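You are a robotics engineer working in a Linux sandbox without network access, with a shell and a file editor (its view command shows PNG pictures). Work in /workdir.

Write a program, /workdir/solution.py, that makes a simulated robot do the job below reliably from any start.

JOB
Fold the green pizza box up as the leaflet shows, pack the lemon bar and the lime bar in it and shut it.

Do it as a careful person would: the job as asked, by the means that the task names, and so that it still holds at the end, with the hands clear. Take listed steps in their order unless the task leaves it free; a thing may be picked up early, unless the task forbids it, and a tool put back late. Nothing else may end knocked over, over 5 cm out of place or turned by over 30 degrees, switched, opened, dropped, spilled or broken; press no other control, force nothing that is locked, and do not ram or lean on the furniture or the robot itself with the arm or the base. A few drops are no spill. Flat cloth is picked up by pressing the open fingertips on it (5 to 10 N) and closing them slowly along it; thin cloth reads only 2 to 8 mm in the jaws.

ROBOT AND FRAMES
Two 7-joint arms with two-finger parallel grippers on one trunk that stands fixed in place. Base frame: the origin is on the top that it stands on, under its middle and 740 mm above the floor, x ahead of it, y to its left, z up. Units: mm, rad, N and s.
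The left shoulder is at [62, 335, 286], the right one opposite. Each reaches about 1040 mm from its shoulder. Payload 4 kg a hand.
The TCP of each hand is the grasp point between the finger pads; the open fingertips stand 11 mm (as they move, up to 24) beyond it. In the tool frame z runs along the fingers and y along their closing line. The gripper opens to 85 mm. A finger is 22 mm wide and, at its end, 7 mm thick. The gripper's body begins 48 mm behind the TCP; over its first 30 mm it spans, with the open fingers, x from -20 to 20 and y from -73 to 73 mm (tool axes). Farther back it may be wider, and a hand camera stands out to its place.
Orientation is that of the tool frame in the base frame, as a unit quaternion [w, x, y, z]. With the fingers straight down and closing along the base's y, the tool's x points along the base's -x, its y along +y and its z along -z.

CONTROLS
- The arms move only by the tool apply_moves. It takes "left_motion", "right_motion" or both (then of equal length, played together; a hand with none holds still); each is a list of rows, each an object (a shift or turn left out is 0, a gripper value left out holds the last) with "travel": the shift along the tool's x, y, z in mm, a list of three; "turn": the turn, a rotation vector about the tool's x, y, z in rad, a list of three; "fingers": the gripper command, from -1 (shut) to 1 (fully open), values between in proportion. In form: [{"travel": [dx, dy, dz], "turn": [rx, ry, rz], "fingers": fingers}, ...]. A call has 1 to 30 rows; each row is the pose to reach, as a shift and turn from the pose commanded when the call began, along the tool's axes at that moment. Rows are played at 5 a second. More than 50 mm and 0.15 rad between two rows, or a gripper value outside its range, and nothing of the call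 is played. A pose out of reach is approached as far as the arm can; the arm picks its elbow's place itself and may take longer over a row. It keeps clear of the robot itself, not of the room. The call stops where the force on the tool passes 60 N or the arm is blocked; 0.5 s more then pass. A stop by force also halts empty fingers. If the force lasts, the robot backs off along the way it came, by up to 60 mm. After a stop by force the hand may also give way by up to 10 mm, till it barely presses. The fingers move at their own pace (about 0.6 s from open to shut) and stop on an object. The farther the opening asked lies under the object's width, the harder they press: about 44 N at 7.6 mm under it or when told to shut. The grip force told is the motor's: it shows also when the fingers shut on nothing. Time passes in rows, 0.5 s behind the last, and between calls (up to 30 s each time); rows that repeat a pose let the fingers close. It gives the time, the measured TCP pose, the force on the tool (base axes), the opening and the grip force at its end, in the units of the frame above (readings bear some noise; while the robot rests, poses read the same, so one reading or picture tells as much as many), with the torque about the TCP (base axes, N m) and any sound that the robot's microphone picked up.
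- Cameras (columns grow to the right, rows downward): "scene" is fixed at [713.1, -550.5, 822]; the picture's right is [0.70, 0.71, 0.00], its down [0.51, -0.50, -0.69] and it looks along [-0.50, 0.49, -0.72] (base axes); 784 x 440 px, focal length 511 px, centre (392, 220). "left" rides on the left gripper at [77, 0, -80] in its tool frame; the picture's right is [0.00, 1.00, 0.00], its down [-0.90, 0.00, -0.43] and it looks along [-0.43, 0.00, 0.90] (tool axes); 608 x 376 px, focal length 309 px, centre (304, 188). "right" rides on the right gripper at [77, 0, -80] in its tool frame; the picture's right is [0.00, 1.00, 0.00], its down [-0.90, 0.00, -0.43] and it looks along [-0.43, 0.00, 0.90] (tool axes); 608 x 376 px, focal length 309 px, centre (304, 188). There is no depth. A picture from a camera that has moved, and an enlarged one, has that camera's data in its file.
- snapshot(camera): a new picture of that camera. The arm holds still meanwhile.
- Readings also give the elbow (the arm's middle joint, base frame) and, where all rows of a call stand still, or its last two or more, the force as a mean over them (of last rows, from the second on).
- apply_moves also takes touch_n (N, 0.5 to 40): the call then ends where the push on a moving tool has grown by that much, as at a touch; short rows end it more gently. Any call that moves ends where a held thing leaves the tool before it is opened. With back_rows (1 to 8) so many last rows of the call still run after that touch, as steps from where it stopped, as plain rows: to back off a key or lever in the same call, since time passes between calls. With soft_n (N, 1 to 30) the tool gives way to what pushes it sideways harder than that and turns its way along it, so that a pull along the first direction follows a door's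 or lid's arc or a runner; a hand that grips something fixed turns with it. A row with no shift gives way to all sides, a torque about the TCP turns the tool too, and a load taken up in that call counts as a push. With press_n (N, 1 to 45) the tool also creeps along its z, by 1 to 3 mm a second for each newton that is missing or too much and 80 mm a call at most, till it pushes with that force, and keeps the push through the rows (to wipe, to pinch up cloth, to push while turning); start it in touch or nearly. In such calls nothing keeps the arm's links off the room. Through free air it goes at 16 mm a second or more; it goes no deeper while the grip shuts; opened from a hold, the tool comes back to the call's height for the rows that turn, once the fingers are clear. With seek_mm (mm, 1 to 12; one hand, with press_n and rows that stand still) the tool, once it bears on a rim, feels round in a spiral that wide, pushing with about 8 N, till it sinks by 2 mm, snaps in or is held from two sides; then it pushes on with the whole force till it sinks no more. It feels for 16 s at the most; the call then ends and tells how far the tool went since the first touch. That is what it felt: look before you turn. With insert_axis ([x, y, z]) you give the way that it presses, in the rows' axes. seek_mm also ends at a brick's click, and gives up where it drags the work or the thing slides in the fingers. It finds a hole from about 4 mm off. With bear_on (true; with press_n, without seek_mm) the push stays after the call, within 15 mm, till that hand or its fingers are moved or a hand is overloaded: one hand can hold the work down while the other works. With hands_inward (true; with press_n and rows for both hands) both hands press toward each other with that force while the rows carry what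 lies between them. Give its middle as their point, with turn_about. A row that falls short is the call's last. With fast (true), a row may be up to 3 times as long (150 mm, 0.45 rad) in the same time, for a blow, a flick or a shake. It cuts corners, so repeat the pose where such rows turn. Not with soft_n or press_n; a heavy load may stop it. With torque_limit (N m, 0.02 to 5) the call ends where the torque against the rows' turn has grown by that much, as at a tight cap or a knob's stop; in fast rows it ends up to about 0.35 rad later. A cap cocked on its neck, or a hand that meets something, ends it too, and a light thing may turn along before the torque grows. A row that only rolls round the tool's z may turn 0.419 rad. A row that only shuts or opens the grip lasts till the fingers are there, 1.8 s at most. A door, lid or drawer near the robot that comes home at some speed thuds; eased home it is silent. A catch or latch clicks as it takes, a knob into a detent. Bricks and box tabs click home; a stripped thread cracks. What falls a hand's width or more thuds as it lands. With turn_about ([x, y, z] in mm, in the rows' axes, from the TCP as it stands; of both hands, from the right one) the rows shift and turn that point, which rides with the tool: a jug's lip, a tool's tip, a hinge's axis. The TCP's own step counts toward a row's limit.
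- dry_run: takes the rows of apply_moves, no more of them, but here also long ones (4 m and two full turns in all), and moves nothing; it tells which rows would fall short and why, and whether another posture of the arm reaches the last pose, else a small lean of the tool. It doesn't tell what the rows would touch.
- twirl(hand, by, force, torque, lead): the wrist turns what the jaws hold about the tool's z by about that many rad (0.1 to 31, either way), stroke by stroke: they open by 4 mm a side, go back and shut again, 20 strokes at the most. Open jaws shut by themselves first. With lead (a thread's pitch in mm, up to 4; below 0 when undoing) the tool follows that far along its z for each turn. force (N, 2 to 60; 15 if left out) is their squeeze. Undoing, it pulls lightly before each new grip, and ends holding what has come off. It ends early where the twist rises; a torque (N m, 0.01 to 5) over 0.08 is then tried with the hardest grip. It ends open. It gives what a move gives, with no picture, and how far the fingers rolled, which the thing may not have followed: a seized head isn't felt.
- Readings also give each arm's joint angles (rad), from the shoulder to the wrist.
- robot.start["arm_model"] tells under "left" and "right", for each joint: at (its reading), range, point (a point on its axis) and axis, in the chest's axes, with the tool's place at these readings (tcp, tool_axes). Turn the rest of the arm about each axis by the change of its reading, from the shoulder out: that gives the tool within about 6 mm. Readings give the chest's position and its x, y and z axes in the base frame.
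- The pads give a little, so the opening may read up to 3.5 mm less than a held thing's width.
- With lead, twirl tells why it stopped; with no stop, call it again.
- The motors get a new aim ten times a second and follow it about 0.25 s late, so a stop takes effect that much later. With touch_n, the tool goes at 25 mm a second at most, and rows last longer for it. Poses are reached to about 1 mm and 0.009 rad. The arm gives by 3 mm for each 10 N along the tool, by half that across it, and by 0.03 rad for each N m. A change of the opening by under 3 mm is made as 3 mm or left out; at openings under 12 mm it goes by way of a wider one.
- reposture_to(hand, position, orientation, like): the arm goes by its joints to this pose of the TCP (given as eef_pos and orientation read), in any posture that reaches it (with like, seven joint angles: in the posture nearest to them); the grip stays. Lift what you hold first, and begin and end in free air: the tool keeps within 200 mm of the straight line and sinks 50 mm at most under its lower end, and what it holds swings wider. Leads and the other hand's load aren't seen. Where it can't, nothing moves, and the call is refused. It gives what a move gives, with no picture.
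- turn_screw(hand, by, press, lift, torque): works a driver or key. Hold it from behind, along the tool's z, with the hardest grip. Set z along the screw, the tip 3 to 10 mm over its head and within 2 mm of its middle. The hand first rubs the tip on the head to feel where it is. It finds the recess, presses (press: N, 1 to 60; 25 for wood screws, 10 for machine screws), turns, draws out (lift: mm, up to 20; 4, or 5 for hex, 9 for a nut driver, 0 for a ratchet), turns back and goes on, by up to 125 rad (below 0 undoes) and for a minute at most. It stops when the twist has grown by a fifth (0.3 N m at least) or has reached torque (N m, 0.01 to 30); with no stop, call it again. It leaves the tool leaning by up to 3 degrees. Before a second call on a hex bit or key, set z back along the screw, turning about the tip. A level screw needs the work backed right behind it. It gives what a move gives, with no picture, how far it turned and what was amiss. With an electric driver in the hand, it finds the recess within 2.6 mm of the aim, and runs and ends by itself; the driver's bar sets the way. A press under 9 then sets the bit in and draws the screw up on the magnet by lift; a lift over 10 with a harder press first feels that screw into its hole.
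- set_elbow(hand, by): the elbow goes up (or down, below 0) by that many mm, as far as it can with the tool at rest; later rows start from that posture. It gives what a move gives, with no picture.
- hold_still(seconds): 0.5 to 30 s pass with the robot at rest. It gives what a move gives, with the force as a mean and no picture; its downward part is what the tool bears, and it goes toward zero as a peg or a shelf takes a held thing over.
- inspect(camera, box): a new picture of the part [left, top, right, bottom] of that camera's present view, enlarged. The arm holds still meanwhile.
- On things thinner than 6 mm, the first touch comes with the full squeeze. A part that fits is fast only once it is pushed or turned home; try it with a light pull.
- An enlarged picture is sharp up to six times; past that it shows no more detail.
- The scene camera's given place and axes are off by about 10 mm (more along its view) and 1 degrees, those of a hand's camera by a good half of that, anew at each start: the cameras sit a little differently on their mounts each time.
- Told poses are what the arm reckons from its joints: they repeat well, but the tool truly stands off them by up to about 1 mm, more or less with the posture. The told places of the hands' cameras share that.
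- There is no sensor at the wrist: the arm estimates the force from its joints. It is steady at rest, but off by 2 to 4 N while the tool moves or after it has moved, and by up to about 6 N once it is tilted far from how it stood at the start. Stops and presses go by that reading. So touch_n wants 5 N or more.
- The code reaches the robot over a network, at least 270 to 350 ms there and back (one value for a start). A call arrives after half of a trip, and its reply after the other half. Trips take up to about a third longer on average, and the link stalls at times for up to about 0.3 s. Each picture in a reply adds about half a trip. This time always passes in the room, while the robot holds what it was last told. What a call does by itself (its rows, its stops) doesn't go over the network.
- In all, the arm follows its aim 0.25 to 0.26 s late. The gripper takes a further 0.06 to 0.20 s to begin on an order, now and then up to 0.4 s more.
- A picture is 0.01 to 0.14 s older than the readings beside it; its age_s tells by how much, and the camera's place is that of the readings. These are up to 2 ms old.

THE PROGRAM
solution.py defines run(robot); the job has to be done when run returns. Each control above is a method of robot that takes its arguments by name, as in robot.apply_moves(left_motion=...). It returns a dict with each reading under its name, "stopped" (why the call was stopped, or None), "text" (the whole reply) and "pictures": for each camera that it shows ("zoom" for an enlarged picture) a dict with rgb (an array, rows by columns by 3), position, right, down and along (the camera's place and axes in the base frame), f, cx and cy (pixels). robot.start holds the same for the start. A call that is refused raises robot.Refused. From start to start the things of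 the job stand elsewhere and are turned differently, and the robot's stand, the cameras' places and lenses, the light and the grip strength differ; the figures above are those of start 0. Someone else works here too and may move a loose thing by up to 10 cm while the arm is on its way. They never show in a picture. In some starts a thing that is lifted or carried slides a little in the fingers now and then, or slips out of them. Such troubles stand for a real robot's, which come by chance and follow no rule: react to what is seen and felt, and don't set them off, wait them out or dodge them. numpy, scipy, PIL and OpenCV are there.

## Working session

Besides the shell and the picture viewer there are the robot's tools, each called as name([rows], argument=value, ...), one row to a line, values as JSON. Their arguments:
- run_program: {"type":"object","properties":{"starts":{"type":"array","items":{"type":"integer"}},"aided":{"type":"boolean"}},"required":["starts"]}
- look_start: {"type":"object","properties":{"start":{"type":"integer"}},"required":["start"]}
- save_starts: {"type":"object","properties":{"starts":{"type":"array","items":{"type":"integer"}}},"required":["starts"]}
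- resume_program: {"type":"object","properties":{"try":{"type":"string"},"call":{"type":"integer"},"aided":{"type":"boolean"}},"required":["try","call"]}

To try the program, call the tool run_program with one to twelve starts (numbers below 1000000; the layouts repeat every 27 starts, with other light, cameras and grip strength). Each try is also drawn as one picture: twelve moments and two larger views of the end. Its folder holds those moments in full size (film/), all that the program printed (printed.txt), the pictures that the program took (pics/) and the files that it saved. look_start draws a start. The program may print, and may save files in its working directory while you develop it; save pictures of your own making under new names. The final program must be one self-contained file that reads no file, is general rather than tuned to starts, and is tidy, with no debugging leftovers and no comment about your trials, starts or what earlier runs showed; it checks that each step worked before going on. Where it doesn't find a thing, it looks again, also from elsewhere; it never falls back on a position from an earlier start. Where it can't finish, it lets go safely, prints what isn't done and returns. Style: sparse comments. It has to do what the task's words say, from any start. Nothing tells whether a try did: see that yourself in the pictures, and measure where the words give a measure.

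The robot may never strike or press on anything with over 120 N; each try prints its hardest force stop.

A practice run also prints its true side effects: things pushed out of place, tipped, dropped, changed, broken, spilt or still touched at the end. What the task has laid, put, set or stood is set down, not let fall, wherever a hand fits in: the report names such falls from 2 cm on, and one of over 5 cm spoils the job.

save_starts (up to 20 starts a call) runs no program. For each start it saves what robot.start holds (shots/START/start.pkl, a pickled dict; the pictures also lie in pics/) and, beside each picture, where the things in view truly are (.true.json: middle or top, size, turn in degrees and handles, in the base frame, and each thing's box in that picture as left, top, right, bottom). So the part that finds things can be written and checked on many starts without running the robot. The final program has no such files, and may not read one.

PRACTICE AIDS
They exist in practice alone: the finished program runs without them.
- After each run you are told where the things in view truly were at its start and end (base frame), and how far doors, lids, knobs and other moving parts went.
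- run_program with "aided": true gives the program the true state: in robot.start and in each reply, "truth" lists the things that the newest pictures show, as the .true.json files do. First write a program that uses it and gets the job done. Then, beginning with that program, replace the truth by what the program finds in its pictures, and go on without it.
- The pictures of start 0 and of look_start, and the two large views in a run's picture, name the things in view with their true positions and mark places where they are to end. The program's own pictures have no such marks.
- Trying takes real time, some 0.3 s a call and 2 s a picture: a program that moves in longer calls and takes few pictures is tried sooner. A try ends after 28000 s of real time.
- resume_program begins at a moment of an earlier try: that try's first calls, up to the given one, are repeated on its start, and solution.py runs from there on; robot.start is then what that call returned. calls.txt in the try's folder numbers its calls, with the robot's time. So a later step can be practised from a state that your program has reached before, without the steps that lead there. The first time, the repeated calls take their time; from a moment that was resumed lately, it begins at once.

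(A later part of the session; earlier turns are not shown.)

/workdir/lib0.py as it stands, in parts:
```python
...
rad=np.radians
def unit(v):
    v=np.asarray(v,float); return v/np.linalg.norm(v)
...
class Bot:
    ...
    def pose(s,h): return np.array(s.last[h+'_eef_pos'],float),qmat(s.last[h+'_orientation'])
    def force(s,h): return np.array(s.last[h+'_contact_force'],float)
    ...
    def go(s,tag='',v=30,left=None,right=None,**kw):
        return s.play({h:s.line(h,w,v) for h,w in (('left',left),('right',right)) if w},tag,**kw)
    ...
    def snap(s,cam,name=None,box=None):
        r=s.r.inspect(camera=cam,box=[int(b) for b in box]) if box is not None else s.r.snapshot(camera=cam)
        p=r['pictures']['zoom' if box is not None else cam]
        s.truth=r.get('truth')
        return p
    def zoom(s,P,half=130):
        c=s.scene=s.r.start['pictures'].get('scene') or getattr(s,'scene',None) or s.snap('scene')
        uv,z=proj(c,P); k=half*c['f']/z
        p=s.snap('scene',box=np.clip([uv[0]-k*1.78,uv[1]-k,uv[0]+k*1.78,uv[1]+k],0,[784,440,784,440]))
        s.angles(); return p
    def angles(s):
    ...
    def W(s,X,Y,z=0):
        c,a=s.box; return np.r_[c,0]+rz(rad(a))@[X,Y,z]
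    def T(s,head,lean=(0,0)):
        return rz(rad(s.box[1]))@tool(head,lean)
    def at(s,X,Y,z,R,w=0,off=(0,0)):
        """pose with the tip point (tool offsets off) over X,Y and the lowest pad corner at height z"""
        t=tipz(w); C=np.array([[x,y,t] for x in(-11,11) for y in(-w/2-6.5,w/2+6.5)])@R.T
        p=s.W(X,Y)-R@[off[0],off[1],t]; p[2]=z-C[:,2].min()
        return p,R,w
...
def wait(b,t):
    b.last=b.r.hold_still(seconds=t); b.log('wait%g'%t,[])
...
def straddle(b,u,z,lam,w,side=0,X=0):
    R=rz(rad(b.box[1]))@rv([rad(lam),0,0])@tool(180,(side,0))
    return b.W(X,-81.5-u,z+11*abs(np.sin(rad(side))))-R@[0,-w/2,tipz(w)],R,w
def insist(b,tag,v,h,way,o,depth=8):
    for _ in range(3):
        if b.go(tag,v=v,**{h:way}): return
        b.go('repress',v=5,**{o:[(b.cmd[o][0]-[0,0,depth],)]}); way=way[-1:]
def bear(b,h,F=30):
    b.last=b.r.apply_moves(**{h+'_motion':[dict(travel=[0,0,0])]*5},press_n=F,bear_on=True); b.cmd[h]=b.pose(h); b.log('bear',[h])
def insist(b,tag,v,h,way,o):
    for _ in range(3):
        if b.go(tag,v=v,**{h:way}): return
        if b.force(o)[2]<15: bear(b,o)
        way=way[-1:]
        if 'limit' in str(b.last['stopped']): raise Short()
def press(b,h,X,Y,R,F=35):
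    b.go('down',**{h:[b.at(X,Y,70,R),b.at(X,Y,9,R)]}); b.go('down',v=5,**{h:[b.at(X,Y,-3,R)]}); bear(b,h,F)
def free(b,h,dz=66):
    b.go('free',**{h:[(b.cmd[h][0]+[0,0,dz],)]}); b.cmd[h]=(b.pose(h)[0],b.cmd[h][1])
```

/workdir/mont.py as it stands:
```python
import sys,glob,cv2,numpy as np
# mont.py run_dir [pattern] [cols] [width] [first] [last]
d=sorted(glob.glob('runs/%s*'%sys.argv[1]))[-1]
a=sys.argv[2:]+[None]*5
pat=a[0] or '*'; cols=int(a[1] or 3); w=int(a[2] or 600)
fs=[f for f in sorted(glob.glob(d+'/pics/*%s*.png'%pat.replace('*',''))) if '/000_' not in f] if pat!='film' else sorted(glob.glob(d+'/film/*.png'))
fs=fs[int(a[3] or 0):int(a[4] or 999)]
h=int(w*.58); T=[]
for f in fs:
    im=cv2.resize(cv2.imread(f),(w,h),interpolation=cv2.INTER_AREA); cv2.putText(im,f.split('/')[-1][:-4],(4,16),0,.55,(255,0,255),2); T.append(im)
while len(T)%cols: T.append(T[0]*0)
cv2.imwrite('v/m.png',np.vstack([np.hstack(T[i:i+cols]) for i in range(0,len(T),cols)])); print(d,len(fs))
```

resume_program(try="029_start26", call=62, aided=true)

```text
start 26: the program ran to its end; ended at 263 s after 42 calls; force stops 0; side effects: gift is still touched; picture: runs/030_start26/film.png
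truly, at the start (base frame, mm): green pizza box middle [203.0, -123.0, 2.0], turned 179.0 degrees; lemon bar middle [242.0, 140.0, 10.0], turned -119.0 degrees; green pizza box inside top [203.0, -125.0, 3.0], turned 179.0 degrees; lime bar middle [19.0, 144.0, 10.0], turned 160.0 degrees; green pizza box left back ear middle [303.0, -231.0, 2.0], turned to 0.0 degrees (shut 90.0, open 0.0); green pizza box left lid wing middle [291.0, -337.0, 2.0], turned to 0.0 degrees (shut 90.0, open 0.0); green pizza box left front ear middle [307.0, -17.0, 2.0], turned to -0.0 degrees (shut 90.0, open 0.0); green pizza box left side middle [305.0, -125.0, 2.0], turned to -0.0 degrees (shut 90.0, open 0.0); green pizza box lid middle [200.0, -332.0, 2.0], turned to 0.0 degrees (shut 90.0, open 0.0); green pizza box back wall middle [201.0, -230.0, 2.0], turned to -0.0 degrees (shut 90.0, open 0.0); green pizza box inner wall middle [206.0, 42.0, 2.0], turned to 0.0 degrees (shut 90.0, open 0.0); green pizza box lid flap middle [198.0, -429.0, 2.0], turned to 0.0 degrees (shut 90.0, open 0.0); green pizza box wall top middle [205.0, 13.0, 2.0], turned to -0.0 degrees (shut 90.0, open 0.0); green pizza box front wall middle [205.0, -16.0, 2.0], turned to -0.0 degrees (shut 90.0, open 0.0); green pizza box right lid wing middle [108.0, -334.0, 2.0], turned to 0.0 degrees (shut 90.0, open 0.0); green pizza box right back ear middle [99.0, -228.0, 2.0], turned to 0.0 degrees (shut 90.0, open 0.0)
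truly, at the end (base frame, mm): green pizza box middle [212.0, -130.0, 1.0], turned 179.0 degrees; lemon bar middle [242.0, 140.0, 10.0], turned -119.0 degrees; lime bar middle [19.0, 144.0, 10.0], turned 160.0 degrees; green pizza box inner wall middle [213.0, -39.0, 59.0], turned to 76.2 degrees (shut 90.0, open 0.0); green pizza box left back ear middle [259.0, -211.0, 28.0], turned to 86.1 degrees (shut 90.0, open 0.0); green pizza box back wall middle [210.0, -237.0, 2.0], turned to 0.4 degrees (shut 90.0, open 0.0); green pizza box right back ear middle [163.0, -206.0, 27.0], turned to 94.0 degrees (shut 90.0, open 0.0); green pizza box wall top middle [213.0, -16.0, 45.0], turned to 27.2 degrees (shut 90.0, open 0.0); green pizza box front wall middle [213.0, -33.0, 22.0], turned to 52.0 degrees (shut 90.0, open 0.0); green pizza box right front ear middle [165.0, -51.0, 27.0], turned to 89.6 degrees (shut 90.0, open 0.0); green pizza box left side middle [289.0, -131.0, 27.0], turned to 88.4 degrees (shut 90.0, open 0.0); green pizza box right side middle [135.0, -129.0, 27.0], turned to 90.2 degrees (shut 90.0, open 0.0); green pizza box lid middle [209.0, -339.0, 2.0], turned to -0.4 degrees (shut 90.0, open 0.0); green pizza box left lid wing middle [301.0, -344.0, 2.0], turned to 0.0 degrees (shut 90.0, open 0.0); green pizza box right lid wing middle [117.0, -341.0, 2.0], turned to 0.0 degrees (shut 90.0, open 0.0); green pizza box lid flap middle [208.0, -437.0, 2.0], turned to 0.0 degrees (shut 90.0, open 0.0)
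truly, parts that move: green pizza box left back ear turns from 90 (shut) to 0 (open) degrees: 0 at the start, -37.6 to 150.5 on the way, 86.1 at the end; green pizza box left lid wing turns from 90 (shut) to 0 (open) degrees: 0 at the start, 0 to 0.1 on the way, 0 at the end; green pizza box left front ear turns from 90 (shut) to 0 (open) degrees: -0 at the start, -37.6 to 143.9 on the way, 86.1 at the end; green pizza box left side turns from 90 (shut) to 0 (open) degrees: -0 at the start, -0 to 93.8 on the way, 88.4 at the end; green pizza box lid turns from 90 (shut) to 0 (open) degrees: 0 at the start, -0.4 to 0 on the way, -0.4 at the end; green pizza box back wall turns from 90 (shut) to 0 (open) degrees: -0 at the start, -0 to 0.4 on the way, 0.4 at the end; green pizza box inner wall turns from 90 (shut) to 0 (open) degrees: 0 at the start, 0 to 131.4 on the way, 76.2 at the end; green pizza box lid flap turns from 90 (shut) to 0 (open) degrees: 0 at the start, 0 to 0 on the way, 0 at the end
      T: pizza box=[212, -130, 2]y179 lemon bar=[242, 140, 10]y-119 lime bar=[19, 144, 10]y160 RS=82 LS=92 RFE=92 RBE=94 LFE=82 LBE=86 WT=1
      T: L=-0
[190] bear |L F(0 -1 -1) |R e(0 0 0) w0 F(-4 -2 25)
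[193] repush |L e(-1 0 0) w0 F(1 -2 -1) |R F(-4 -2 25)
      T: RS=90
[204] bear |L F(2 -1 0) |R e(0 0 0) w0 F(2 -3 38)
      T: pizza box=[212, -130, 1]y179
      T: WT=0 FW=-0
      T: FW=0
[210] edge1 |L e(0 6 1) w0 F(4 10 3) |R F(2 -2 38)
      T: FW=-0
[212] lift |L e(-1 0 0) w0 F(0 -2 0) |R F(2 -3 38)
      T: LS=91
[216] set |L e(-1 0 0) w0 F(2 -2 0) |R F(2 -4 38)
      T: pizza box=[212, -131, 1]y179 IW=10 WT=-0 FW=0
[221] curl |L e(0 0 0) w0 F(1 0 1) |R F(2 -4 38)
      T: IW=123 WT=14 FW=13 LS=90
[224] wait2 |L F(0 0 1) |R F(2 -4 38)
      T: WT=13
[226] back |L e(-1 1 0) w0 F(1 0 -1) |R F(2 -3 38)
      T: pizza box=[212, -130, 1]y179 IW=68 WT=3 FW=5
[228] crease |L e(-1 3 0) w0 F(0 3 0) |R F(2 -3 38)
      T: IW=84 WT=5 FW=6
[229] crease |L e(-1 6 -1) w0 F(0 9 1) |R F(2 -3 38)
      T: IW=86 FW=5
[232] raise |L e(0 0 0) w0 F(1 0 1) |R F(2 -4 38)
      T: pizza box=[212, -131, 1]y179 WT=4 FW=87 IW=68 LFE=89 LS=86
[237] wait4 |L F(1 0 0) |R F(2 -3 38)
      T: pizza box=[212, -130, 1]y179
[242] turn |L e(-1 0 1) w50 F(1 -1 -1) |R F(2 -3 38)
      T: FW=48 LFE=84
[246] roll |L e(-1 1 0) w44 F(1 2 0) |R F(2 -3 38)
      T: IW=76 FW=84 LFE=89
[247] roll |L e(-1 1 1) w39 F(0 1 0) |R F(2 -3 38)
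      T: WT=6 IW=89 FW=85
[248] roll |L e(0 0 1) w35 F(1 1 1) |R F(2 -3 38)
      T: WT=7 IW=98 FW=88
[249] roll |L e(-1 0 1) w32 F(0 -1 2) |R F(2 -2 38)
      T: WT=9 IW=109 FW=87
[251] roll |L e(0 -1 2) w26 F(-2 -4 1) |R F(2 -2 38) STOP row 3 (left hand): the held thing left the tool; the commanded p
      T: WT=11 IW=128 FW=89 LFE=90 LS=87
[252] roll |L e(0 0 1) w26 F(-2 -4 2) |R F(2 -3 38)
      T: IW=129 FW=90
      T: IW=130
[254] roll |L e(0 -1 2) w21 F(-3 -6 4) |R F(2 -2 39)
      T: WT=20 IW=131 FW=91 RFE=91 LS=88
[255] roll |L e(1 -2 4) w16 F(-2 -4 8) |R F(2 -2 38)
      T: WT=34 IW=128 RFE=90
[256] roll |L e(0 -2 3) w13 F(-1 -6 6) |R F(2 -2 38)
      T: WT=45 IW=126
      T: WT=47 IW=125
[259] roll |L e(1 -1 4) w9 F(-2 -2 11) |R F(2 -2 38)
      T: WT=58 IW=121
[260] roll |L e(0 1 -1) w32 F(0 -3 -1) |R F(2 -2 38)
      T: IW=117 WT=44 FW=89
[262] roll |L e(0 1 0) w32 F(0 -1 -1) |R F(1 -2 38)
      T: IW=76 WT=27 FW=52 LFE=86
```

```bash
cd /workdir; tail -20 runs/030_start26/calls.txt | tr '\n' ';'; python3 mont.py 030 zoom 2 800; ls runs/030_start26/pics
```

```text
85 231.9 s apply_moves;86 236.7 s hold_still;87 241.8 s apply_moves;88 242.1 s snapshot;89 242.5 s inspect;90 245.5 s apply_moves;91 246.8 s apply_moves;92 248.0 s apply_moves;93 249.2 s apply_moves;94 251.1 s apply_moves;95 252.0 s apply_moves;96 252.3 s inspect;97 253.9 s apply_moves;98 255.1 s apply_moves;99 256.5 s apply_moves;100 256.8 s inspect;101 258.9 s apply_moves;102 260.3 s apply_moves;103 262.5 s apply_moves;104 262.8 s inspect;runs/030_start26 4
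090_scene.json
090_scene.png
120_scene.json
120_scene.png
121_zoom.json
121_zoom.png
128_zoom.json
128_zoom.png
133_zoom.json
133_zoom.png
137_zoom.json
137_zoom.png
```

View /workdir/v/m.png

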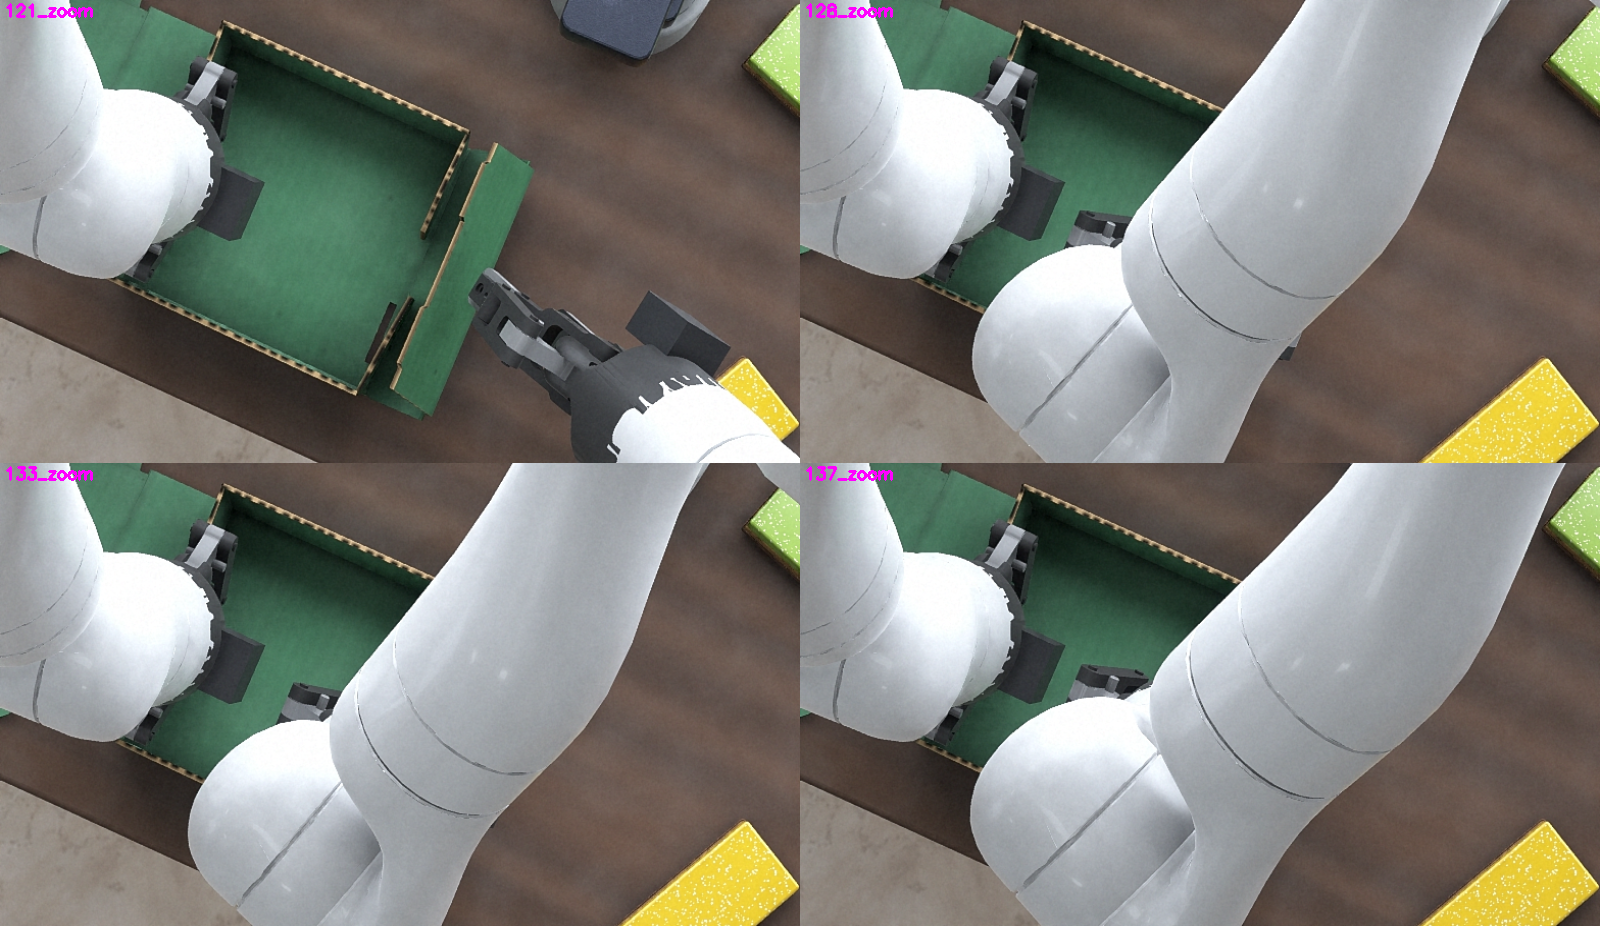

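```bash
cd /workdir; cat > e20.py <<'E'
def run(robot):
    b=Bot(robot); b.snap('scene'); b.angles(); b.box=b.tbox
    bear(b,'right',30)
    S=lambda u,z,lam,w:straddle(b,u,z,lam,w,-16)
    G=lambda v,*way:insist(b,'roll',v,'left',list(way),'right')
    G(10,S(30,41,42,46),S(6,40,42,45),S(5,40,30,39),S(4,40,20,35),S(4,39,10,32))
    G(4,S(4,33,0,26))
    G(4,S(3,26,0,20))
    G(4,S(3,20,0,15))
    G(4,S(2,16,0,9),(None,),(None,))
    G(4,S(2,12,0,9))
    G(4,S(2,8,0,9))
    G(4,S(2,4,0,9))
    G(10,S(12,17,0,32),(None,),(None,))
    G(10,S(12,80,0,32))
E
cat lib0.py e20.py > solution.py
```

```text
(no output)
```

resume_program(try="030_start26", call=89, aided=true)

```text
start 26: the program ran to its end; ended at 263 s after 13 calls; force stops 0; side effects: gift is still touched; picture: runs/031_start26/film.png
truly, at the start (base frame, mm): green pizza box middle [203.0, -123.0, 2.0], turned 179.0 degrees; lemon bar middle [242.0, 140.0, 10.0], turned -119.0 degrees; green pizza box inside top [203.0, -125.0, 3.0], turned 179.0 degrees; lime bar middle [19.0, 144.0, 10.0], turned 160.0 degrees; green pizza box left back ear middle [303.0, -231.0, 2.0], turned to 0.0 degrees (shut 90.0, open 0.0); green pizza box left lid wing middle [291.0, -337.0, 2.0], turned to 0.0 degrees (shut 90.0, open 0.0); green pizza box left front ear middle [307.0, -17.0, 2.0], turned to -0.0 degrees (shut 90.0, open 0.0); green pizza box left side middle [305.0, -125.0, 2.0], turned to -0.0 degrees (shut 90.0, open 0.0); green pizza box lid middle [200.0, -332.0, 2.0], turned to 0.0 degrees (shut 90.0, open 0.0); green pizza box back wall middle [201.0, -230.0, 2.0], turned to -0.0 degrees (shut 90.0, open 0.0); green pizza box inner wall middle [206.0, 42.0, 2.0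], turned to 0.0 degrees (shut 90.0, open 0.0); green pizza box lid flap middle [198.0, -429.0, 2.0], turned to 0.0 degrees (shut 90.0, open 0.0); green pizza box wall top middle [205.0, 13.0, 2.0], turned to -0.0 degrees (shut 90.0, open 0.0); green pizza box front wall middle [205.0, -16.0, 2.0], turned to -0.0 degrees (shut 90.0, open 0.0); green pizza box right lid wing middle [108.0, -334.0, 2.0], turned to 0.0 degrees (shut 90.0, open 0.0); green pizza box right back ear middle [99.0, -228.0, 2.0], turned to 0.0 degrees (shut 90.0, open 0.0)
truly, at the end (base frame, mm): green pizza box middle [212.0, -130.0, 1.0], turned 179.0 degrees; lemon bar middle [242.0, 140.0, 10.0], turned -119.0 degrees; green pizza box inside top [212.0, -132.0, 3.0], turned 179.0 degrees; lime bar middle [19.0, 144.0, 10.0], turned 160.0 degrees; green pizza box left back ear middle [260.0, -211.0, 28.0], turned to 86.1 degrees (shut 90.0, open 0.0); green pizza box inner wall middle [213.0, -40.0, 58.0], turned to 74.2 degrees (shut 90.0, open 0.0); green pizza box back wall middle [210.0, -237.0, 2.0], turned to 0.4 degrees (shut 90.0, open 0.0); green pizza box right back ear middle [163.0, -206.0, 27.0], turned to 94.0 degrees (shut 90.0, open 0.0); green pizza box wall top middle [213.0, -17.0, 45.0], turned to 31.2 degrees (shut 90.0, open 0.0); green pizza box front wall middle [213.0, -33.0, 22.0], turned to 52.0 degrees (shut 90.0, open 0.0); green pizza box left front ear middle [261.0, -50.0, 28.0], turned to 85.7 degrees (shut 90.0, open 0.0); green pizza box right front ear middle [165.0, -51.0, 27.0], turned to 89.6 degrees (shut 90.0, open 0.0); green pizza box left side middle [289.0, -131.0, 27.0], turned to 87.9 degrees (shut 90.0, open 0.0); green pizza box right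 side middle [135.0, -129.0, 27.0], turned to 90.2 degrees (shut 90.0, open 0.0); green pizza box lid middle [209.0, -339.0, 2.0], turned to -0.5 degrees (shut 90.0, open 0.0); green pizza box left lid wing middle [301.0, -344.0, 2.0], turned to 0.0 degrees (shut 90.0, open 0.0)
truly, parts that move: green pizza box left back ear turns from 90 (shut) to 0 (open) degrees: 0 at the start, 0 to 86.2 on the way, 86.1 at the end; green pizza box left lid wing turns from 90 (shut) to 0 (open) degrees: 0 at the start, 0 to 0 on the way, 0 at the end; green pizza box left front ear turns from 90 (shut) to 0 (open) degrees: -0 at the start, -0 to 90 on the way, 85.7 at the end; green pizza box left side turns from 90 (shut) to 0 (open) degrees: -0 at the start, -0 to 92 on the way, 87.9 at the end; green pizza box lid turns from 90 (shut) to 0 (open) degrees: 0 at the start, -0.5 to 0 on the way, -0.5 at the end; green pizza box back wall turns from 90 (shut) to 0 (open) degrees: -0 at the start, -0 to 0.4 on the way, 0.4 at the end; green pizza box inner wall turns from 90 (shut) to 0 (open) degrees: 0 at the start, 0 to 129.6 on the way, 74.2 at the end; green pizza box lid flap turns from 90 (shut) to 0 (open) degrees: 0 at the start, 0 to 0 on the way, 0 at the end
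      T: pizza box=[212, -130, 1]y179 lemon bar=[242, 140, 10]y-119 lime bar=[19, 144, 10]y160 IW=68 LBE=86 WT=4 RBE=94 FW=48 LFE=84 LS=86 RS=90 RFE=92 L=-0
[245] bear |L F(1 -2 -1) |R e(0 0 0) w0 F(1 -3 32)
[249] roll |L e(0 0 1) w32 F(2 -1 1) |R F(1 -2 29)
      T: WT=9 IW=110 FW=89 LFE=89
[250] roll |L e(0 -1 1) w26 F(1 -3 3) |R F(1 -2 29)
      T: WT=11 IW=129 FW=90 LFE=90
[251] roll |L e(0 -2 5) w22 F(-1 -5 8) |R F(1 -2 29)
      T: WT=18 IW=130 LS=87
[252] roll |L e(1 -3 7) w18 F(0 -3 14) |R F(1 -2 29)
      T: WT=31 IW=127 FW=91 RFE=91
[254] roll |L e(1 -1 4) w11 F(1 -2 9) |R F(1 -2 29)
      T: WT=54 IW=122 RFE=90 LS=88
[255] roll |L e(1 -1 4) w10 F(1 -2 8) |R F(1 -2 29)
      T: IW=121 WT=56
[256] roll |L e(1 -1 3) w10 F(1 -1 8) |R F(1 -2 29)
      T: WT=57
[258] roll |L e(1 -1 2) w10 F(1 -2 1) |R F(1 -2 29) STOP row 1 (left hand): the held thing left the tool; the commanded p
      T: IW=120 WT=59
[259] roll |L e(1 0 2) w10 F(3 -2 4) |R F(1 -2 29)
[260] roll |L e(0 0 0) w32 F(1 -3 -3) |R F(1 -2 29)
      T: IW=114 WT=45 FW=89
[263] roll |L e(0 1 0) w32 F(0 -2 0) |R F(1 -2 29)
      T: IW=74 WT=31 FW=52 LFE=86
```

```bash
cd /workdir; cat > e21.py <<'E'
def run(robot):
    b=Bot(robot); b.snap('scene'); b.angles(); b.box=b.tbox
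    bear(b,'right',30)
    S=lambda u,z,lam,w,X=-30:straddle(b,u,z,lam,w,-16,X)
    G=lambda v,*way:insist(b,'roll',v,'left',list(way),'right')
    G(10,S(30,41,42,46),S(6,40,42,45),S(5,40,30,39),S(4,40,20,35),S(4,39,10,32))
    G(4,S(4,33,0,26),S(3,28,0,20),S(3,25,0,15))
    G(4,S(2,25,0,9),(None,),(None,))
    G(4,S(-2,25,0,0),(None,),(None,))
    G(4,S(-2,19,0,0))
    G(4,S(-2,13,0,0))
    G(4,S(-2,7,0,0))
    wait(b,3)
    G(4,S(2,13,0,9),(None,),(None,))
    free(b,'right',80)
    R=b.T(90,(8,15))
    b.go('to',right=[b.at(58,-20,80,R),b.at(58,-78,66,R)])
    b.go('top',v=4,right=[b.at(58,-78,50,R)])
    b.go('top',v=4,right=[b.at(58,-78,44,R)])
    b.go('top',v=4,right=[b.at(58,-78,40,R)])
    b.go('up',right=[b.at(58,-78,70,R),b.at(58,0,90,R)])
    G(10,S(12,17,0,32),(None,),(None,))
    G(10,S(12,80,0,32))
E
cat lib0.py e21.py > solution.py
```

```text
(no output)
```

resume_program(try="030_start26", call=89, aided=true)

```text
start 26: the program crashed; ended at 266 s after 13 calls; force stops 0; side effects: gift front is still touched; gift inner is still touched; picture: runs/032_start26/film.png
truly, at the start (base frame, mm): green pizza box middle [203.0, -123.0, 2.0], turned 179.0 degrees; lemon bar middle [242.0, 140.0, 10.0], turned -119.0 degrees; green pizza box inside top [203.0, -125.0, 3.0], turned 179.0 degrees; lime bar middle [19.0, 144.0, 10.0], turned 160.0 degrees; green pizza box left back ear middle [303.0, -231.0, 2.0], turned to 0.0 degrees (shut 90.0, open 0.0); green pizza box left lid wing middle [291.0, -337.0, 2.0], turned to 0.0 degrees (shut 90.0, open 0.0); green pizza box left front ear middle [307.0, -17.0, 2.0], turned to -0.0 degrees (shut 90.0, open 0.0); green pizza box left side middle [305.0, -125.0, 2.0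], turned to -0.0 degrees (shut 90.0, open 0.0); green pizza box lid middle [200.0, -332.0, 2.0], turned to 0.0 degrees (shut 90.0, open 0.0); green pizza box back wall middle [201.0, -230.0, 2.0], turned to -0.0 degrees (shut 90.0, open 0.0); green pizza box inner wall middle [206.0, 42.0, 2.0], turned to 0.0 degrees (shut 90.0, open 0.0); green pizza box lid flap middle [198.0, -429.0, 2.0], turned to 0.0 degrees (shut 90.0, open 0.0); green pizza box wall top middle [205.0, 13.0, 2.0], turned to -0.0 degrees (shut 90.0, open 0.0); green pizza box front wall middle [205.0, -16.0, 2.0], turned to -0.0 degrees (shut 90.0, open 0.0); green pizza box right lid wing middle [108.0, -334.0, 2.0], turned to 0.0 degrees (shut 90.0, open 0.0); green pizza box right back ear middle [99.0, -228.0, 2.0], turned to 0.0 degrees (shut 90.0, open 0.0)
truly, at the end (base frame, mm): green pizza box middle [212.0, -129.0, 2.0], turned 179.0 degrees; lemon bar middle [242.0, 140.0, 10.0], turned -119.0 degrees; green pizza box inside top [212.0, -131.0, 3.0], turned 179.0 degrees; lime bar middle [19.0, 144.0, 10.0], turned 160.0 degrees; green pizza box left front ear middle [262.0, -52.0, 28.0], turned to 90.0 degrees (shut 90.0, open 0.0); green pizza box inner wall middle [213.0, -55.0, 31.0], turned to 120.1 degrees (shut 90.0, open 0.0); green pizza box front wall middle [213.0, -48.0, 27.0], turned to 90.5 degrees (shut 90.0, open 0.0); green pizza box wall top middle [213.0, -51.0, 54.0], turned to 57.2 degrees (shut 90.0, open 0.0); green pizza box right front ear middle [166.0, -51.0, 27.0], turned to 90.0 degrees (shut 90.0, open 0.0); green pizza box left side middle [290.0, -131.0, 27.0], turned to 88.0 degrees (shut 90.0, open 0.0); green pizza box right back ear middle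 [163.0, -205.0, 27.0], turned to 94.0 degrees (shut 90.0, open 0.0); green pizza box right side middle [136.0, -128.0, 27.0], turned to 90.2 degrees (shut 90.0, open 0.0); green pizza box left back ear middle [260.0, -210.0, 28.0], turned to 86.1 degrees (shut 90.0, open 0.0); green pizza box back wall middle [211.0, -237.0, 2.0], turned to 0.1 degrees (shut 90.0, open 0.0); green pizza box lid middle [209.0, -339.0, 2.0], turned to -0.2 degrees (shut 90.0, open 0.0); green pizza box right lid wing middle [118.0, -341.0, 2.0], turned to 0.0 degrees (shut 90.0, open 0.0)
truly, parts that move: green pizza box left back ear turns from 90 (shut) to 0 (open) degrees: 0 at the start, 0 to 86.1 on the way, 86.1 at the end; green pizza box left lid wing turns from 90 (shut) to 0 (open) degrees: 0 at the start, 0 to 0 on the way, 0 at the end; green pizza box left front ear turns from 90 (shut) to 0 (open) degrees: -0 at the start, -0 to 90 on the way, 90 at the end; green pizza box left side turns from 90 (shut) to 0 (open) degrees: -0 at the start, -0 to 88 on the way, 88 at the end; green pizza box lid turns from 90 (shut) to 0 (open) degrees: 0 at the start, -0.4 to 0 on the way, -0.2 at the end; green pizza box back wall turns from 90 (shut) to 0 (open) degrees: -0 at the start, -0 to 0.4 on the way, 0.1 at the end; green pizza box inner wall turns from 90 (shut) to 0 (open) degrees: 0 at the start, 0 to 128.8 on the way, 120.1 at the end; green pizza box lid flap turns from 90 (shut) to 0 (open) degrees: 0 at the start, 0 to 0 on the way, 0 at the end
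      T: pizza box=[212, -130, 1]y179 lemon bar=[242, 140, 10]y-119 lime bar=[19, 144, 10]y160 IW=68 LBE=86 WT=4 RBE=94 FW=48 LFE=84 LS=86 RS=90 RFE=92 L=-0
[245] bear |L F(1 -2 -1) |R e(0 0 0) w0 F(1 -3 32)
[249] roll |L e(0 -1 1) w32 F(1 -1 1) |R F(1 -2 29)
      T: LFE=90 WT=9 IW=108 FW=89
[251] roll |L e(1 -3 6) w20 F(-1 -6 12) |R F(1 -2 29)
      T: WT=23 IW=129 FW=91 LS=87 RFE=91
[253] roll |L e(1 -2 2) w13 F(-1 -4 3) |R F(1 -2 29)
      T: WT=46 IW=125 RFE=90
[254] roll |L e(1 -1 1) w10 F(-1 -4 2) |R F(1 -2 29)
      T: WT=55 IW=123 LS=88
[255] roll |L e(1 -1 6) w9 F(-3 0 14) |R F(1 -2 29)
      T: WT=58 IW=121
[256] roll |L e(1 -1 12) w9 F(-4 2 27) |R F(1 -2 29)
      T: WT=60 IW=120
[258] roll |L e(2 -1 13) w9 F(-4 3 29) |R F(1 -2 29)
      T: IW=119
[262] wait3 |L F(-4 3 28) |R F(1 -2 29)
      T: WT=61
[263] roll |L e(0 -1 -1) w11 F(0 -6 0) |R F(1 -2 29)
      T: IW=121 WT=57
      T: pizza box=[212, -129, 2]y179 IW=120
{'left': ([1.33, 0.827, 0.606, 1.775, -0.77, 1.021, -0.288], [141.0, 27.8, 568.1]), 'right': ([0.796, 0.211, 0.113, 2.529, -0.323, 0.438, -1.979], [126.2, -270.0, 697.0])}
Traceback (most recent call last):
  File "solution.py", line 237, in run
    b.go('to',right=[b.at(58,-20,80,R),b.at(58,-78,66,R)])
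    ~~~~^^^^^^^^^^^^^^^^^^^^^^^^^^^^^^^^^^^^^^^^^^^^^^^^^^
  File "solution.py", line 112, in go
    return s.play({h:s.line(h,w,v) for h,w in (('left',left),('right',right)) if w},tag,**kw)
           ~~~~~~^^^^^^^^^^^^^^^^^^^^^^^^^^^^^^^^^^^^^^^^^^^^^^^^^^^^^^^^^^^^^^^^^^^^^^^^^^^^
  File "solution.py", line 85, in play
    print({h:(s.last[h+'_joint angles'],s.last[h+'_elbow']) for h in HANDS}); raise Short()
                                                                              ^^^^^^^^^^^^^
<run_path>.Short
```

```bash
cd /workdir
cat > e22.py <<'E'
def run(robot):
    b=Bot(robot); b.snap('scene'); b.angles(); b.box=b.tbox
    bear(b,'right',35)
    F=b.T(90)
    P=lambda u,z:b.at(0,-81.5-u,z,F,0,(11,0))
    b.go('rise',v=8,left=[P(4,33),P(4,57)])
    b.go('in',v=4,left=[P(-3,57)])
    b.go('in',v=4,left=[P(-9,57)])
    b.go('in',v=4,left=[P(-15,56)])
    b.go('press',v=4,left=[P(-17,50)])
    b.go('press',v=4,left=[P(-17,45)]); wait(b,4)
    b.go('up',v=4,left=[P(-17,58)])
    b.go('up',v=8,left=[P(-17,80)]); wait(b,2)
    b.zoom(b.W(0,-60,30))
E
cat lib0.py e22.py > solution.py
```

```text
(no output)
```

resume_program(try="030_start26", call=86, aided=true)

```text
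start 26: the program ran to its end; ended at 258 s after 14 calls; force stops 0; side effects: gift is still touched; gift inner is still touched; picture: runs/033_start26/film.png
truly, at the start (base frame, mm): green pizza box middle [203.0, -123.0, 2.0], turned 179.0 degrees; lemon bar middle [242.0, 140.0, 10.0], turned -119.0 degrees; green pizza box inside top [203.0, -125.0, 3.0], turned 179.0 degrees; lime bar middle [19.0, 144.0, 10.0], turned 160.0 degrees; green pizza box left back ear middle [303.0, -231.0, 2.0], turned to 0.0 degrees (shut 90.0, open 0.0); green pizza box left lid wing middle [291.0, -337.0, 2.0], turned to 0.0 degrees (shut 90.0, open 0.0); green pizza box left front ear middle [307.0, -17.0, 2.0], turned to -0.0 degrees (shut 90.0, open 0.0); green pizza box left side middle [305.0, -125.0, 2.0], turned to -0.0 degrees (shut 90.0, open 0.0); green pizza box lid middle [200.0, -332.0, 2.0], turned to 0.0 degrees (shut 90.0, open 0.0); green pizza box back wall middle [201.0, -230.0, 2.0], turned to -0.0 degrees (shut 90.0, open 0.0); green pizza box inner wall middle [206.0, 42.0, 2.0], turned to 0.0 degrees (shut 90.0, open 0.0); green pizza box lid flap middle [198.0, -429.0, 2.0], turned to 0.0 degrees (shut 90.0, open 0.0); green pizza box wall top middle [205.0, 13.0, 2.0], turned to -0.0 degrees (shut 90.0, open 0.0); green pizza box front wall middle [205.0, -16.0, 2.0], turned to -0.0 degrees (shut 90.0, open 0.0); green pizza box right lid wing middle [108.0, -334.0, 2.0], turned to 0.0 degrees (shut 90.0, open 0.0); green pizza box right back ear middle [99.0, -228.0, 2.0], turned to 0.0 degrees (shut 90.0, open 0.0)
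truly, at the end (base frame, mm): green pizza box middle [211.0, -133.0, 1.0], turned 179.0 degrees; lemon bar middle [242.0, 140.0, 10.0], turned -119.0 degrees; lime bar middle [19.0, 144.0, 10.0], turned 160.0 degrees; green pizza box inner wall middle [212.0, -52.0, 69.0], turned to 73.3 degrees (shut 90.0, open 0.0); green pizza box left back ear middle [261.0, -213.0, 30.0], turned to 86.0 degrees (shut 90.0, open 0.0); green pizza box back wall middle [210.0, -240.0, 2.0], turned to 0.3 degrees (shut 90.0, open 0.0); green pizza box right back ear middle [162.0, -208.0, 27.0], turned to 93.9 degrees (shut 90.0, open 0.0); green pizza box wall top middle [213.0, -32.0, 52.0], turned to 6.2 degrees (shut 90.0, open 0.0); green pizza box front wall middle [212.0, -42.0, 25.0], turned to 68.6 degrees (shut 90.0, open 0.0); green pizza box left front ear middle [262.0, -53.0, 30.0], turned to 86.0 degrees (shut 90.0, open 0.0); green pizza box right front ear middle [165.0, -55.0, 27.0], turned to 92.2 degrees (shut 90.0, open 0.0); green pizza box left side middle [291.0, -134.0, 27.0], turned to 83.8 degrees (shut 90.0, open 0.0); green pizza box right side middle [134.0, -132.0, 27.0], turned to 89.2 degrees (shut 90.0, open 0.0); green pizza box lid middle [209.0, -342.0, 2.0], turned to -0.3 degrees (shut 90.0, open 0.0); green pizza box left lid wing middle [300.0, -346.0, 2.0], turned to 0.0 degrees (shut 90.0, open 0.0); green pizza box right lid wing middle [117.0, -344.0, 2.0], turned to 0.0 degrees (shut 90.0, open 0.0)
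truly, parts that move: green pizza box left back ear turns from 90 (shut) to 0 (open) degrees: 0 at the start, 0 to 86.2 on the way, 86 at the end; green pizza box left lid wing turns from 90 (shut) to 0 (open) degrees: 0 at the start, 0 to 0 on the way, 0 at the end; green pizza box left front ear turns from 90 (shut) to 0 (open) degrees: -0 at the start, -0 to 118.1 on the way, 86 at the end; green pizza box left side turns from 90 (shut) to 0 (open) degrees: -0 at the start, -0 to 92 on the way, 83.8 at the end; green pizza box lid turns from 90 (shut) to 0 (open) degrees: 0 at the start, -0.4 to 0 on the way, -0.3 at the end; green pizza box back wall turns from 90 (shut) to 0 (open) degrees: -0 at the start, -0 to 0.4 on the way, 0.3 at the end; green pizza box inner wall turns from 90 (shut) to 0 (open) degrees: 0 at the start, 0 to 122.8 on the way, 73.3 at the end; green pizza box lid flap turns from 90 (shut) to 0 (open) degrees: 0 at the start, 0 to 0 on the way, 0 at the end
      T: pizza box=[212, -130, 1]y179 lemon bar=[242, 140, 10]y-119 lime bar=[19, 144, 10]y160 WT=4 FW=87 IW=68 LBE=86 RBE=94 LFE=89 RFE=92 LS=86 RS=90 L=-0
[239] bear |L F(1 0 0) |R e(0 0 0) w0 F(1 -3 33)
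[240] rise |L e(0 0 -1) w0 F(2 -1 -1) |R F(1 -3 35)
[242] in |L e(0 3 0) w0 F(1 7 2) |R F(1 -3 35)
      T: WT=5 FW=91 LFE=91
[243] in |L e(0 8 0) w0 F(2 14 5) |R F(1 -3 35)
      T: pizza box=[212, -131, 1]y179 WT=8 LFE=110 RFE=114
[244] in |L e(0 12 1) w0 F(0 23 12) |R F(2 -4 36)
      T: WT=13 FW=92 LFE=118 RFE=150 LS=85 RS=89
[245] press |L e(0 13 7) w0 F(-1 27 26) |R F(2 -6 35)
      T: pizza box=[212, -132, 1]y179 WT=15 RFE=154 LS=84
[246] press |L e(0 12 12) w0 F(-1 30 34) |R F(2 -7 36)
      T: WT=17 LFE=115 RFE=155
[251] wait4 |L F(-1 28 33) |R F(2 -9 36)
      T: pizza box=[212, -133, 1]y179
[253] up |L e(0 12 -3) w0 F(3 20 3) |R F(2 -10 36)
      T: pizza box=[211, -133, 1]y179 WT=13 LFE=114 RFE=152
[254] up |L e(0 -1 0) w0 F(0 -3 -1) |R F(1 -9 34)
      T: IW=73 WT=6 FW=69 LFE=86 RFE=93
[257] wait2 |L F(0 -2 -1) |R F(1 -8 34)
      T: RFE=92
```

```bash
cd /workdir
sed -n 72,84p runs/030_start26/calls.txt | tr '\n' ';'
cat > e23.py <<'E'
def run(robot):
    b=Bot(robot); b.snap('scene'); b.angles(); b.box=b.tbox
    bear(b,'right',35)
    F=b.T(90)
    P=lambda u,z:b.at(0,-81.5-u,z,F,0,(11,0))
    b.go('curl',v=8,left=[P(112,1),P(104,1),P(99,14),P(91,30),P(80,34),P(64,34)])
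    b.go('down',v=20,left=[P(70,34),P(70,1)]); f0=b.force('left')
    n=unit(P(1,0)[0]-P(0,0)[0]); u=55
    for _ in range(3):
        b.go('crease',v=8,left=[P(u,1)]); f=(b.force('left')-f0)@n
        if f>6: break
        u-=4
    b.go('raise',v=8,left=[P(u*np.cos(a),u*np.sin(a)*.8+1) for a in rad([10,20,30,42,55])]+[P(15,33),P(4,33)]); wait(b,2)
    b.box=b.tbox
    S=lambda u,z,lam,w:straddle(b,u,z,lam,w,-16)
    b.go('turn',left=[P(30,33),P(70,45),S(85,80,0,50),S(80,43,36,50)])
    G=lambda v,*way:insist(b,'roll',v,'left',list(way),'right')
    G(10,S(30,41,42,46),S(6,40,42,42))
    G(6,S(5,40,30,35))
    G(6,S(4,40,20,33))
    G(4,S(4,38,10,31))
    G(4,S(4,33,0,26))
    G(4,S(3,26,0,20))
    G(4,S(3,22,0,15))
    G(4,S(2,20,0,9),(None,),(None,))
    G(4,S(1,15,0,6),(None,),(None,))
    G(10,S(12,17,0,32),(None,),(None,))
    G(10,S(12,80,0,32))
E
cat lib0.py e23.py > solution.py
```

```text
72 201.3 s apply_moves;73 202.7 s apply_moves;74 204.5 s apply_moves;75 206.7 s apply_moves;76 208.5 s apply_moves;77 209.7 s apply_moves;78 211.8 s apply_moves;79 216.0 s apply_moves;80 221.0 s apply_moves;81 223.8 s hold_still;82 226.2 s apply_moves;83 227.9 s apply_moves;84 228.9 s apply_moves;
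```

resume_program(try="030_start26", call=79, aided=true)

```text
start 26: the program ran to its end; ended at 251 s after 19 calls; force stops 0; side effects: gift is still touched; picture: runs/034_start26/film.png
truly, at the start (base frame, mm): green pizza box middle [203.0, -123.0, 2.0], turned 179.0 degrees; lemon bar middle [242.0, 140.0, 10.0], turned -119.0 degrees; green pizza box inside top [203.0, -125.0, 3.0], turned 179.0 degrees; lime bar middle [19.0, 144.0, 10.0], turned 160.0 degrees; green pizza box left back ear middle [303.0, -231.0, 2.0], turned to 0.0 degrees (shut 90.0, open 0.0); green pizza box left lid wing middle [291.0, -337.0, 2.0], turned to 0.0 degrees (shut 90.0, open 0.0); green pizza box left front ear middle [307.0, -17.0, 2.0], turned to -0.0 degrees (shut 90.0, open 0.0); green pizza box left side middle [305.0, -125.0, 2.0], turned to -0.0 degrees (shut 90.0, open 0.0); green pizza box lid middle [200.0, -332.0, 2.0], turned to 0.0 degrees (shut 90.0, open 0.0); green pizza box back wall middle [201.0, -230.0, 2.0], turned to -0.0 degrees (shut 90.0, open 0.0); green pizza box inner wall middle [206.0, 42.0, 2.0], turned to 0.0 degrees (shut 90.0, open 0.0); green pizza box lid flap middle [198.0, -429.0, 2.0], turned to 0.0 degrees (shut 90.0, open 0.0); green pizza box wall top middle [205.0, 13.0, 2.0], turned to -0.0 degrees (shut 90.0, open 0.0); green pizza box front wall middle [205.0, -16.0, 2.0], turned to -0.0 degrees (shut 90.0, open 0.0); green pizza box right lid wing middle [108.0, -334.0, 2.0], turned to 0.0 degrees (shut 90.0, open 0.0); green pizza box right back ear middle [99.0, -228.0, 2.0], turned to 0.0 degrees (shut 90.0, open 0.0)
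truly, at the end (base frame, mm): green pizza box middle [211.0, -131.0, 1.0], turned 180.0 degrees; lemon bar middle [242.0, 140.0, 10.0], turned -119.0 degrees; lime bar middle [19.0, 144.0, 10.0], turned 160.0 degrees; green pizza box left back ear middle [258.0, -211.0, 26.0], turned to 86.1 degrees (shut 90.0, open 0.0); green pizza box back wall middle [210.0, -238.0, 2.0], turned to 0.4 degrees (shut 90.0, open 0.0); green pizza box right back ear middle [163.0, -207.0, 27.0], turned to 94.0 degrees (shut 90.0, open 0.0); green pizza box left front ear middle [259.0, -46.0, 26.0], turned to 76.0 degrees (shut 90.0, open 0.0); green pizza box right front ear middle [165.0, -53.0, 27.0], turned to 92.1 degrees (shut 90.0, open 0.0); green pizza box left side middle [287.0, -132.0, 27.0], turned to 91.6 degrees (shut 90.0, open 0.0); green pizza box right side middle [135.0, -130.0, 27.0], turned to 90.0 degrees (shut 90.0, open 0.0); green pizza box inner wall middle [212.0, 13.0, 28.0], turned to 75.0 degrees (shut 90.0, open 0.0); green pizza box front wall middle [212.0, -24.0, 2.0], turned to 1.2 degrees (shut 90.0, open 0.0); green pizza box lid middle [209.0, -340.0, 2.0], turned to -0.4 degrees (shut 90.0, open 0.0); green pizza box left lid wing middle [301.0, -344.0, 2.0], turned to 0.0 degrees (shut 90.0, open 0.0); green pizza box right lid wing middle [118.0, -343.0, 2.0], turned to 0.0 degrees (shut 90.0, open 0.0); green pizza box lid flap middle [209.0, -438.0, 2.0], turned to 0.0 degrees (shut 90.0, open 0.0)
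truly, parts that move: green pizza box left back ear turns from 90 (shut) to 0 (open) degrees: 0 at the start, 0 to 86.2 on the way, 86.1 at the end; green pizza box left lid wing turns from 90 (shut) to 0 (open) degrees: 0 at the start, 0 to 0 on the way, 0 at the end; green pizza box left front ear turns from 90 (shut) to 0 (open) degrees: -0 at the start, -0 to 84.7 on the way, 76 at the end; green pizza box left side turns from 90 (shut) to 0 (open) degrees: -0 at the start, -0 to 92 on the way, 91.6 at the end; green pizza box lid turns from 90 (shut) to 0 (open) degrees: 0 at the start, -0.4 to 0 on the way, -0.4 at the end; green pizza box back wall turns from 90 (shut) to 0 (open) degrees: -0 at the start, -0 to 0.4 on the way, 0.4 at the end; green pizza box inner wall turns from 90 (shut) to 0 (open) degrees: 0 at the start, 0 to 133.3 on the way, 75 at the end; green pizza box lid flap turns from 90 (shut) to 0 (open) degrees: 0 at the start, 0 to 0 on the way, 0 at the end
      T: pizza box=[212, -131, 1]y179 lemon bar=[242, 140, 10]y-119 lime bar=[19, 144, 10]y160 IW=10 LBE=86 RBE=94 WT=-0 LS=91 RS=90 LFE=82 RFE=92 L=-0
[218] bear |L F(2 -1 0) |R e(0 0 0) w0 F(1 -3 36)
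[221] curl |L e(0 0 0) w0 F(1 1 2) |R F(1 -3 36)
      T: IW=69 WT=12 FW=4
      T: IW=77 WT=0 FW=-0
[224] crease |L e(1 5 11) w0 F(-2 14 33) |R F(1 -3 36)
      T: IW=91 WT=-0
[227] raise |L e(0 0 0) w0 F(1 0 0) |R F(3 -5 35)
      T: pizza box=[211, -132, 1]y180 IW=133 FW=1 WT=11 LS=90
[230] wait2 |L F(0 0 0) |R F(3 -5 35)
      T: pizza box=[211, -131, 1]y180
[235] turn |L e(1 0 -1) w50 F(0 -3 -1) |R F(2 -4 35)
      T: IW=75 WT=5 FW=2
[237] roll |L e(0 -1 0) w42 F(1 -2 -1) |R F(2 -4 35)
      T: IW=81 WT=4
[239] roll |L e(0 -1 -1) w35 F(2 -2 -1) |R F(2 -4 35)
      T: IW=75
[240] roll |L e(0 -1 -1) w35 F(1 -2 0) |R F(2 -4 36)
[241] roll |L e(1 0 -1) w31 F(1 -2 -1) |R F(2 -4 36)
[242] roll |L e(1 0 0) w26 F(2 -1 2) |R F(2 -3 35)
[244] roll |L e(1 0 -1) w20 F(2 -2 0) |R F(2 -3 35)
[245] roll |L e(0 0 -1) w15 F(1 -2 1) |R F(2 -3 35)
[246] roll |L e(0 0 -1) w10 F(0 -2 1) |R F(2 -3 35)
[248] roll |L e(-1 0 1) w6 F(-3 -2 5) |R F(2 -3 35)
      T: LFE=85 FW=1 LS=92
[249] roll |L e(0 0 -1) w32 F(1 -2 0) |R F(2 -3 35)
      T: LFE=76
[251] roll |L e(1 0 -1) w32 F(0 -2 -2) |R F(2 -3 35)
```

```bash
cd /workdir; sed -n 63,72p runs/030_start26/calls.txt | tr '\n' ';'
cat > e24.py <<'E'
def run(robot):
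    b=Bot(robot); b.snap('scene'); b.angles(); b.box=b.tbox
    F=b.T(90); G=b.T(180)
    Q=lambda d,a,z=0:b.at(-72-d,-81.5-92*np.cos(rad(a)),z+92*np.sin(rad(a)),G,0,(-11,0))
    b.go('to',left=[b.at(60,-150,80,b.T(45)),b.at(-20,-170,80,b.T(120)),Q(8,0,60)])
    press(b,'right',0,-10,b.T(90,(-10,0)),38)
    b.go('touch',v=6,left=[Q(-16,0,10),Q(-16,0,-1.5)])
    tip=b.pose('left')[0][2]-Q(-16,0,2.6)[0][2]+.2
    b.go('edge0',v=8,left=[Q(-16,0,6),Q(5,0,6),Q(5,0,tip)])
    b.go('edge1',v=6,left=[Q(-4,0,tip)])
    b.go('lift',v=10,left=[Q(-5,10),Q(-5,20)])
    b.go('lift',v=12,left=[Q(-5,35),Q(-5,50)]); wait(b,1)
    b.go('off',v=20,left=[Q(8,50),Q(8,50,40)])
    free(b,'right',10); b.box=b.tbox
    press(b,'right',0,55,b.T(90,(-10,0)),35)
    P=lambda u,z:b.at(0,-81.5-u,z,F,0,(11,0))
    b.go('to',left=[b.at(-60,-215,100,b.T(120)),P(115,80),P(115,25)])
    b.go('raise',v=10,left=[P(108*np.cos(a),80*np.sin(a)) for a in rad([25,35,45,55,65,75,85])]+[P(1.5,80)])
    for A in ([15,30],[45,60],[75,90]):
        b.go('wt',v=6,left=[P(-1.5*np.cos(a)-28*np.sin(a),52.5+28*np.cos(a)-1.5*np.sin(a)) for a in rad(A)])
    b.go('slide',v=8,left=[P(-49,51)])
    O=lambda u,z:P(u-22,z)
    for A,r in (([15,30],22),([45,60],26),([70,80],30)):
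        b.go('iw',v=6,left=[O(-7.3-r*np.cos(a)+1.5*np.sin(a),52.5-r*np.sin(a)-1.5*np.cos(a)) for a in rad(A)])
    b.go('home',v=4,left=[O(-4,21)])
    b.go('home',v=4,left=[O(0,21)])
    b.go('off',v=10,left=[O(-20,21),O(-20,70)])
E
cat lib0.py e24.py > solution.py
```

```text
63 182.0 s snapshot;64 183.3 s apply_moves;65 184.7 s apply_moves;66 186.5 s apply_moves;67 187.8 s apply_moves;68 189.6 s apply_moves;69 192.6 s apply_moves;70 194.0 s apply_moves;71 197.6 s apply_moves;72 201.3 s apply_moves;
```

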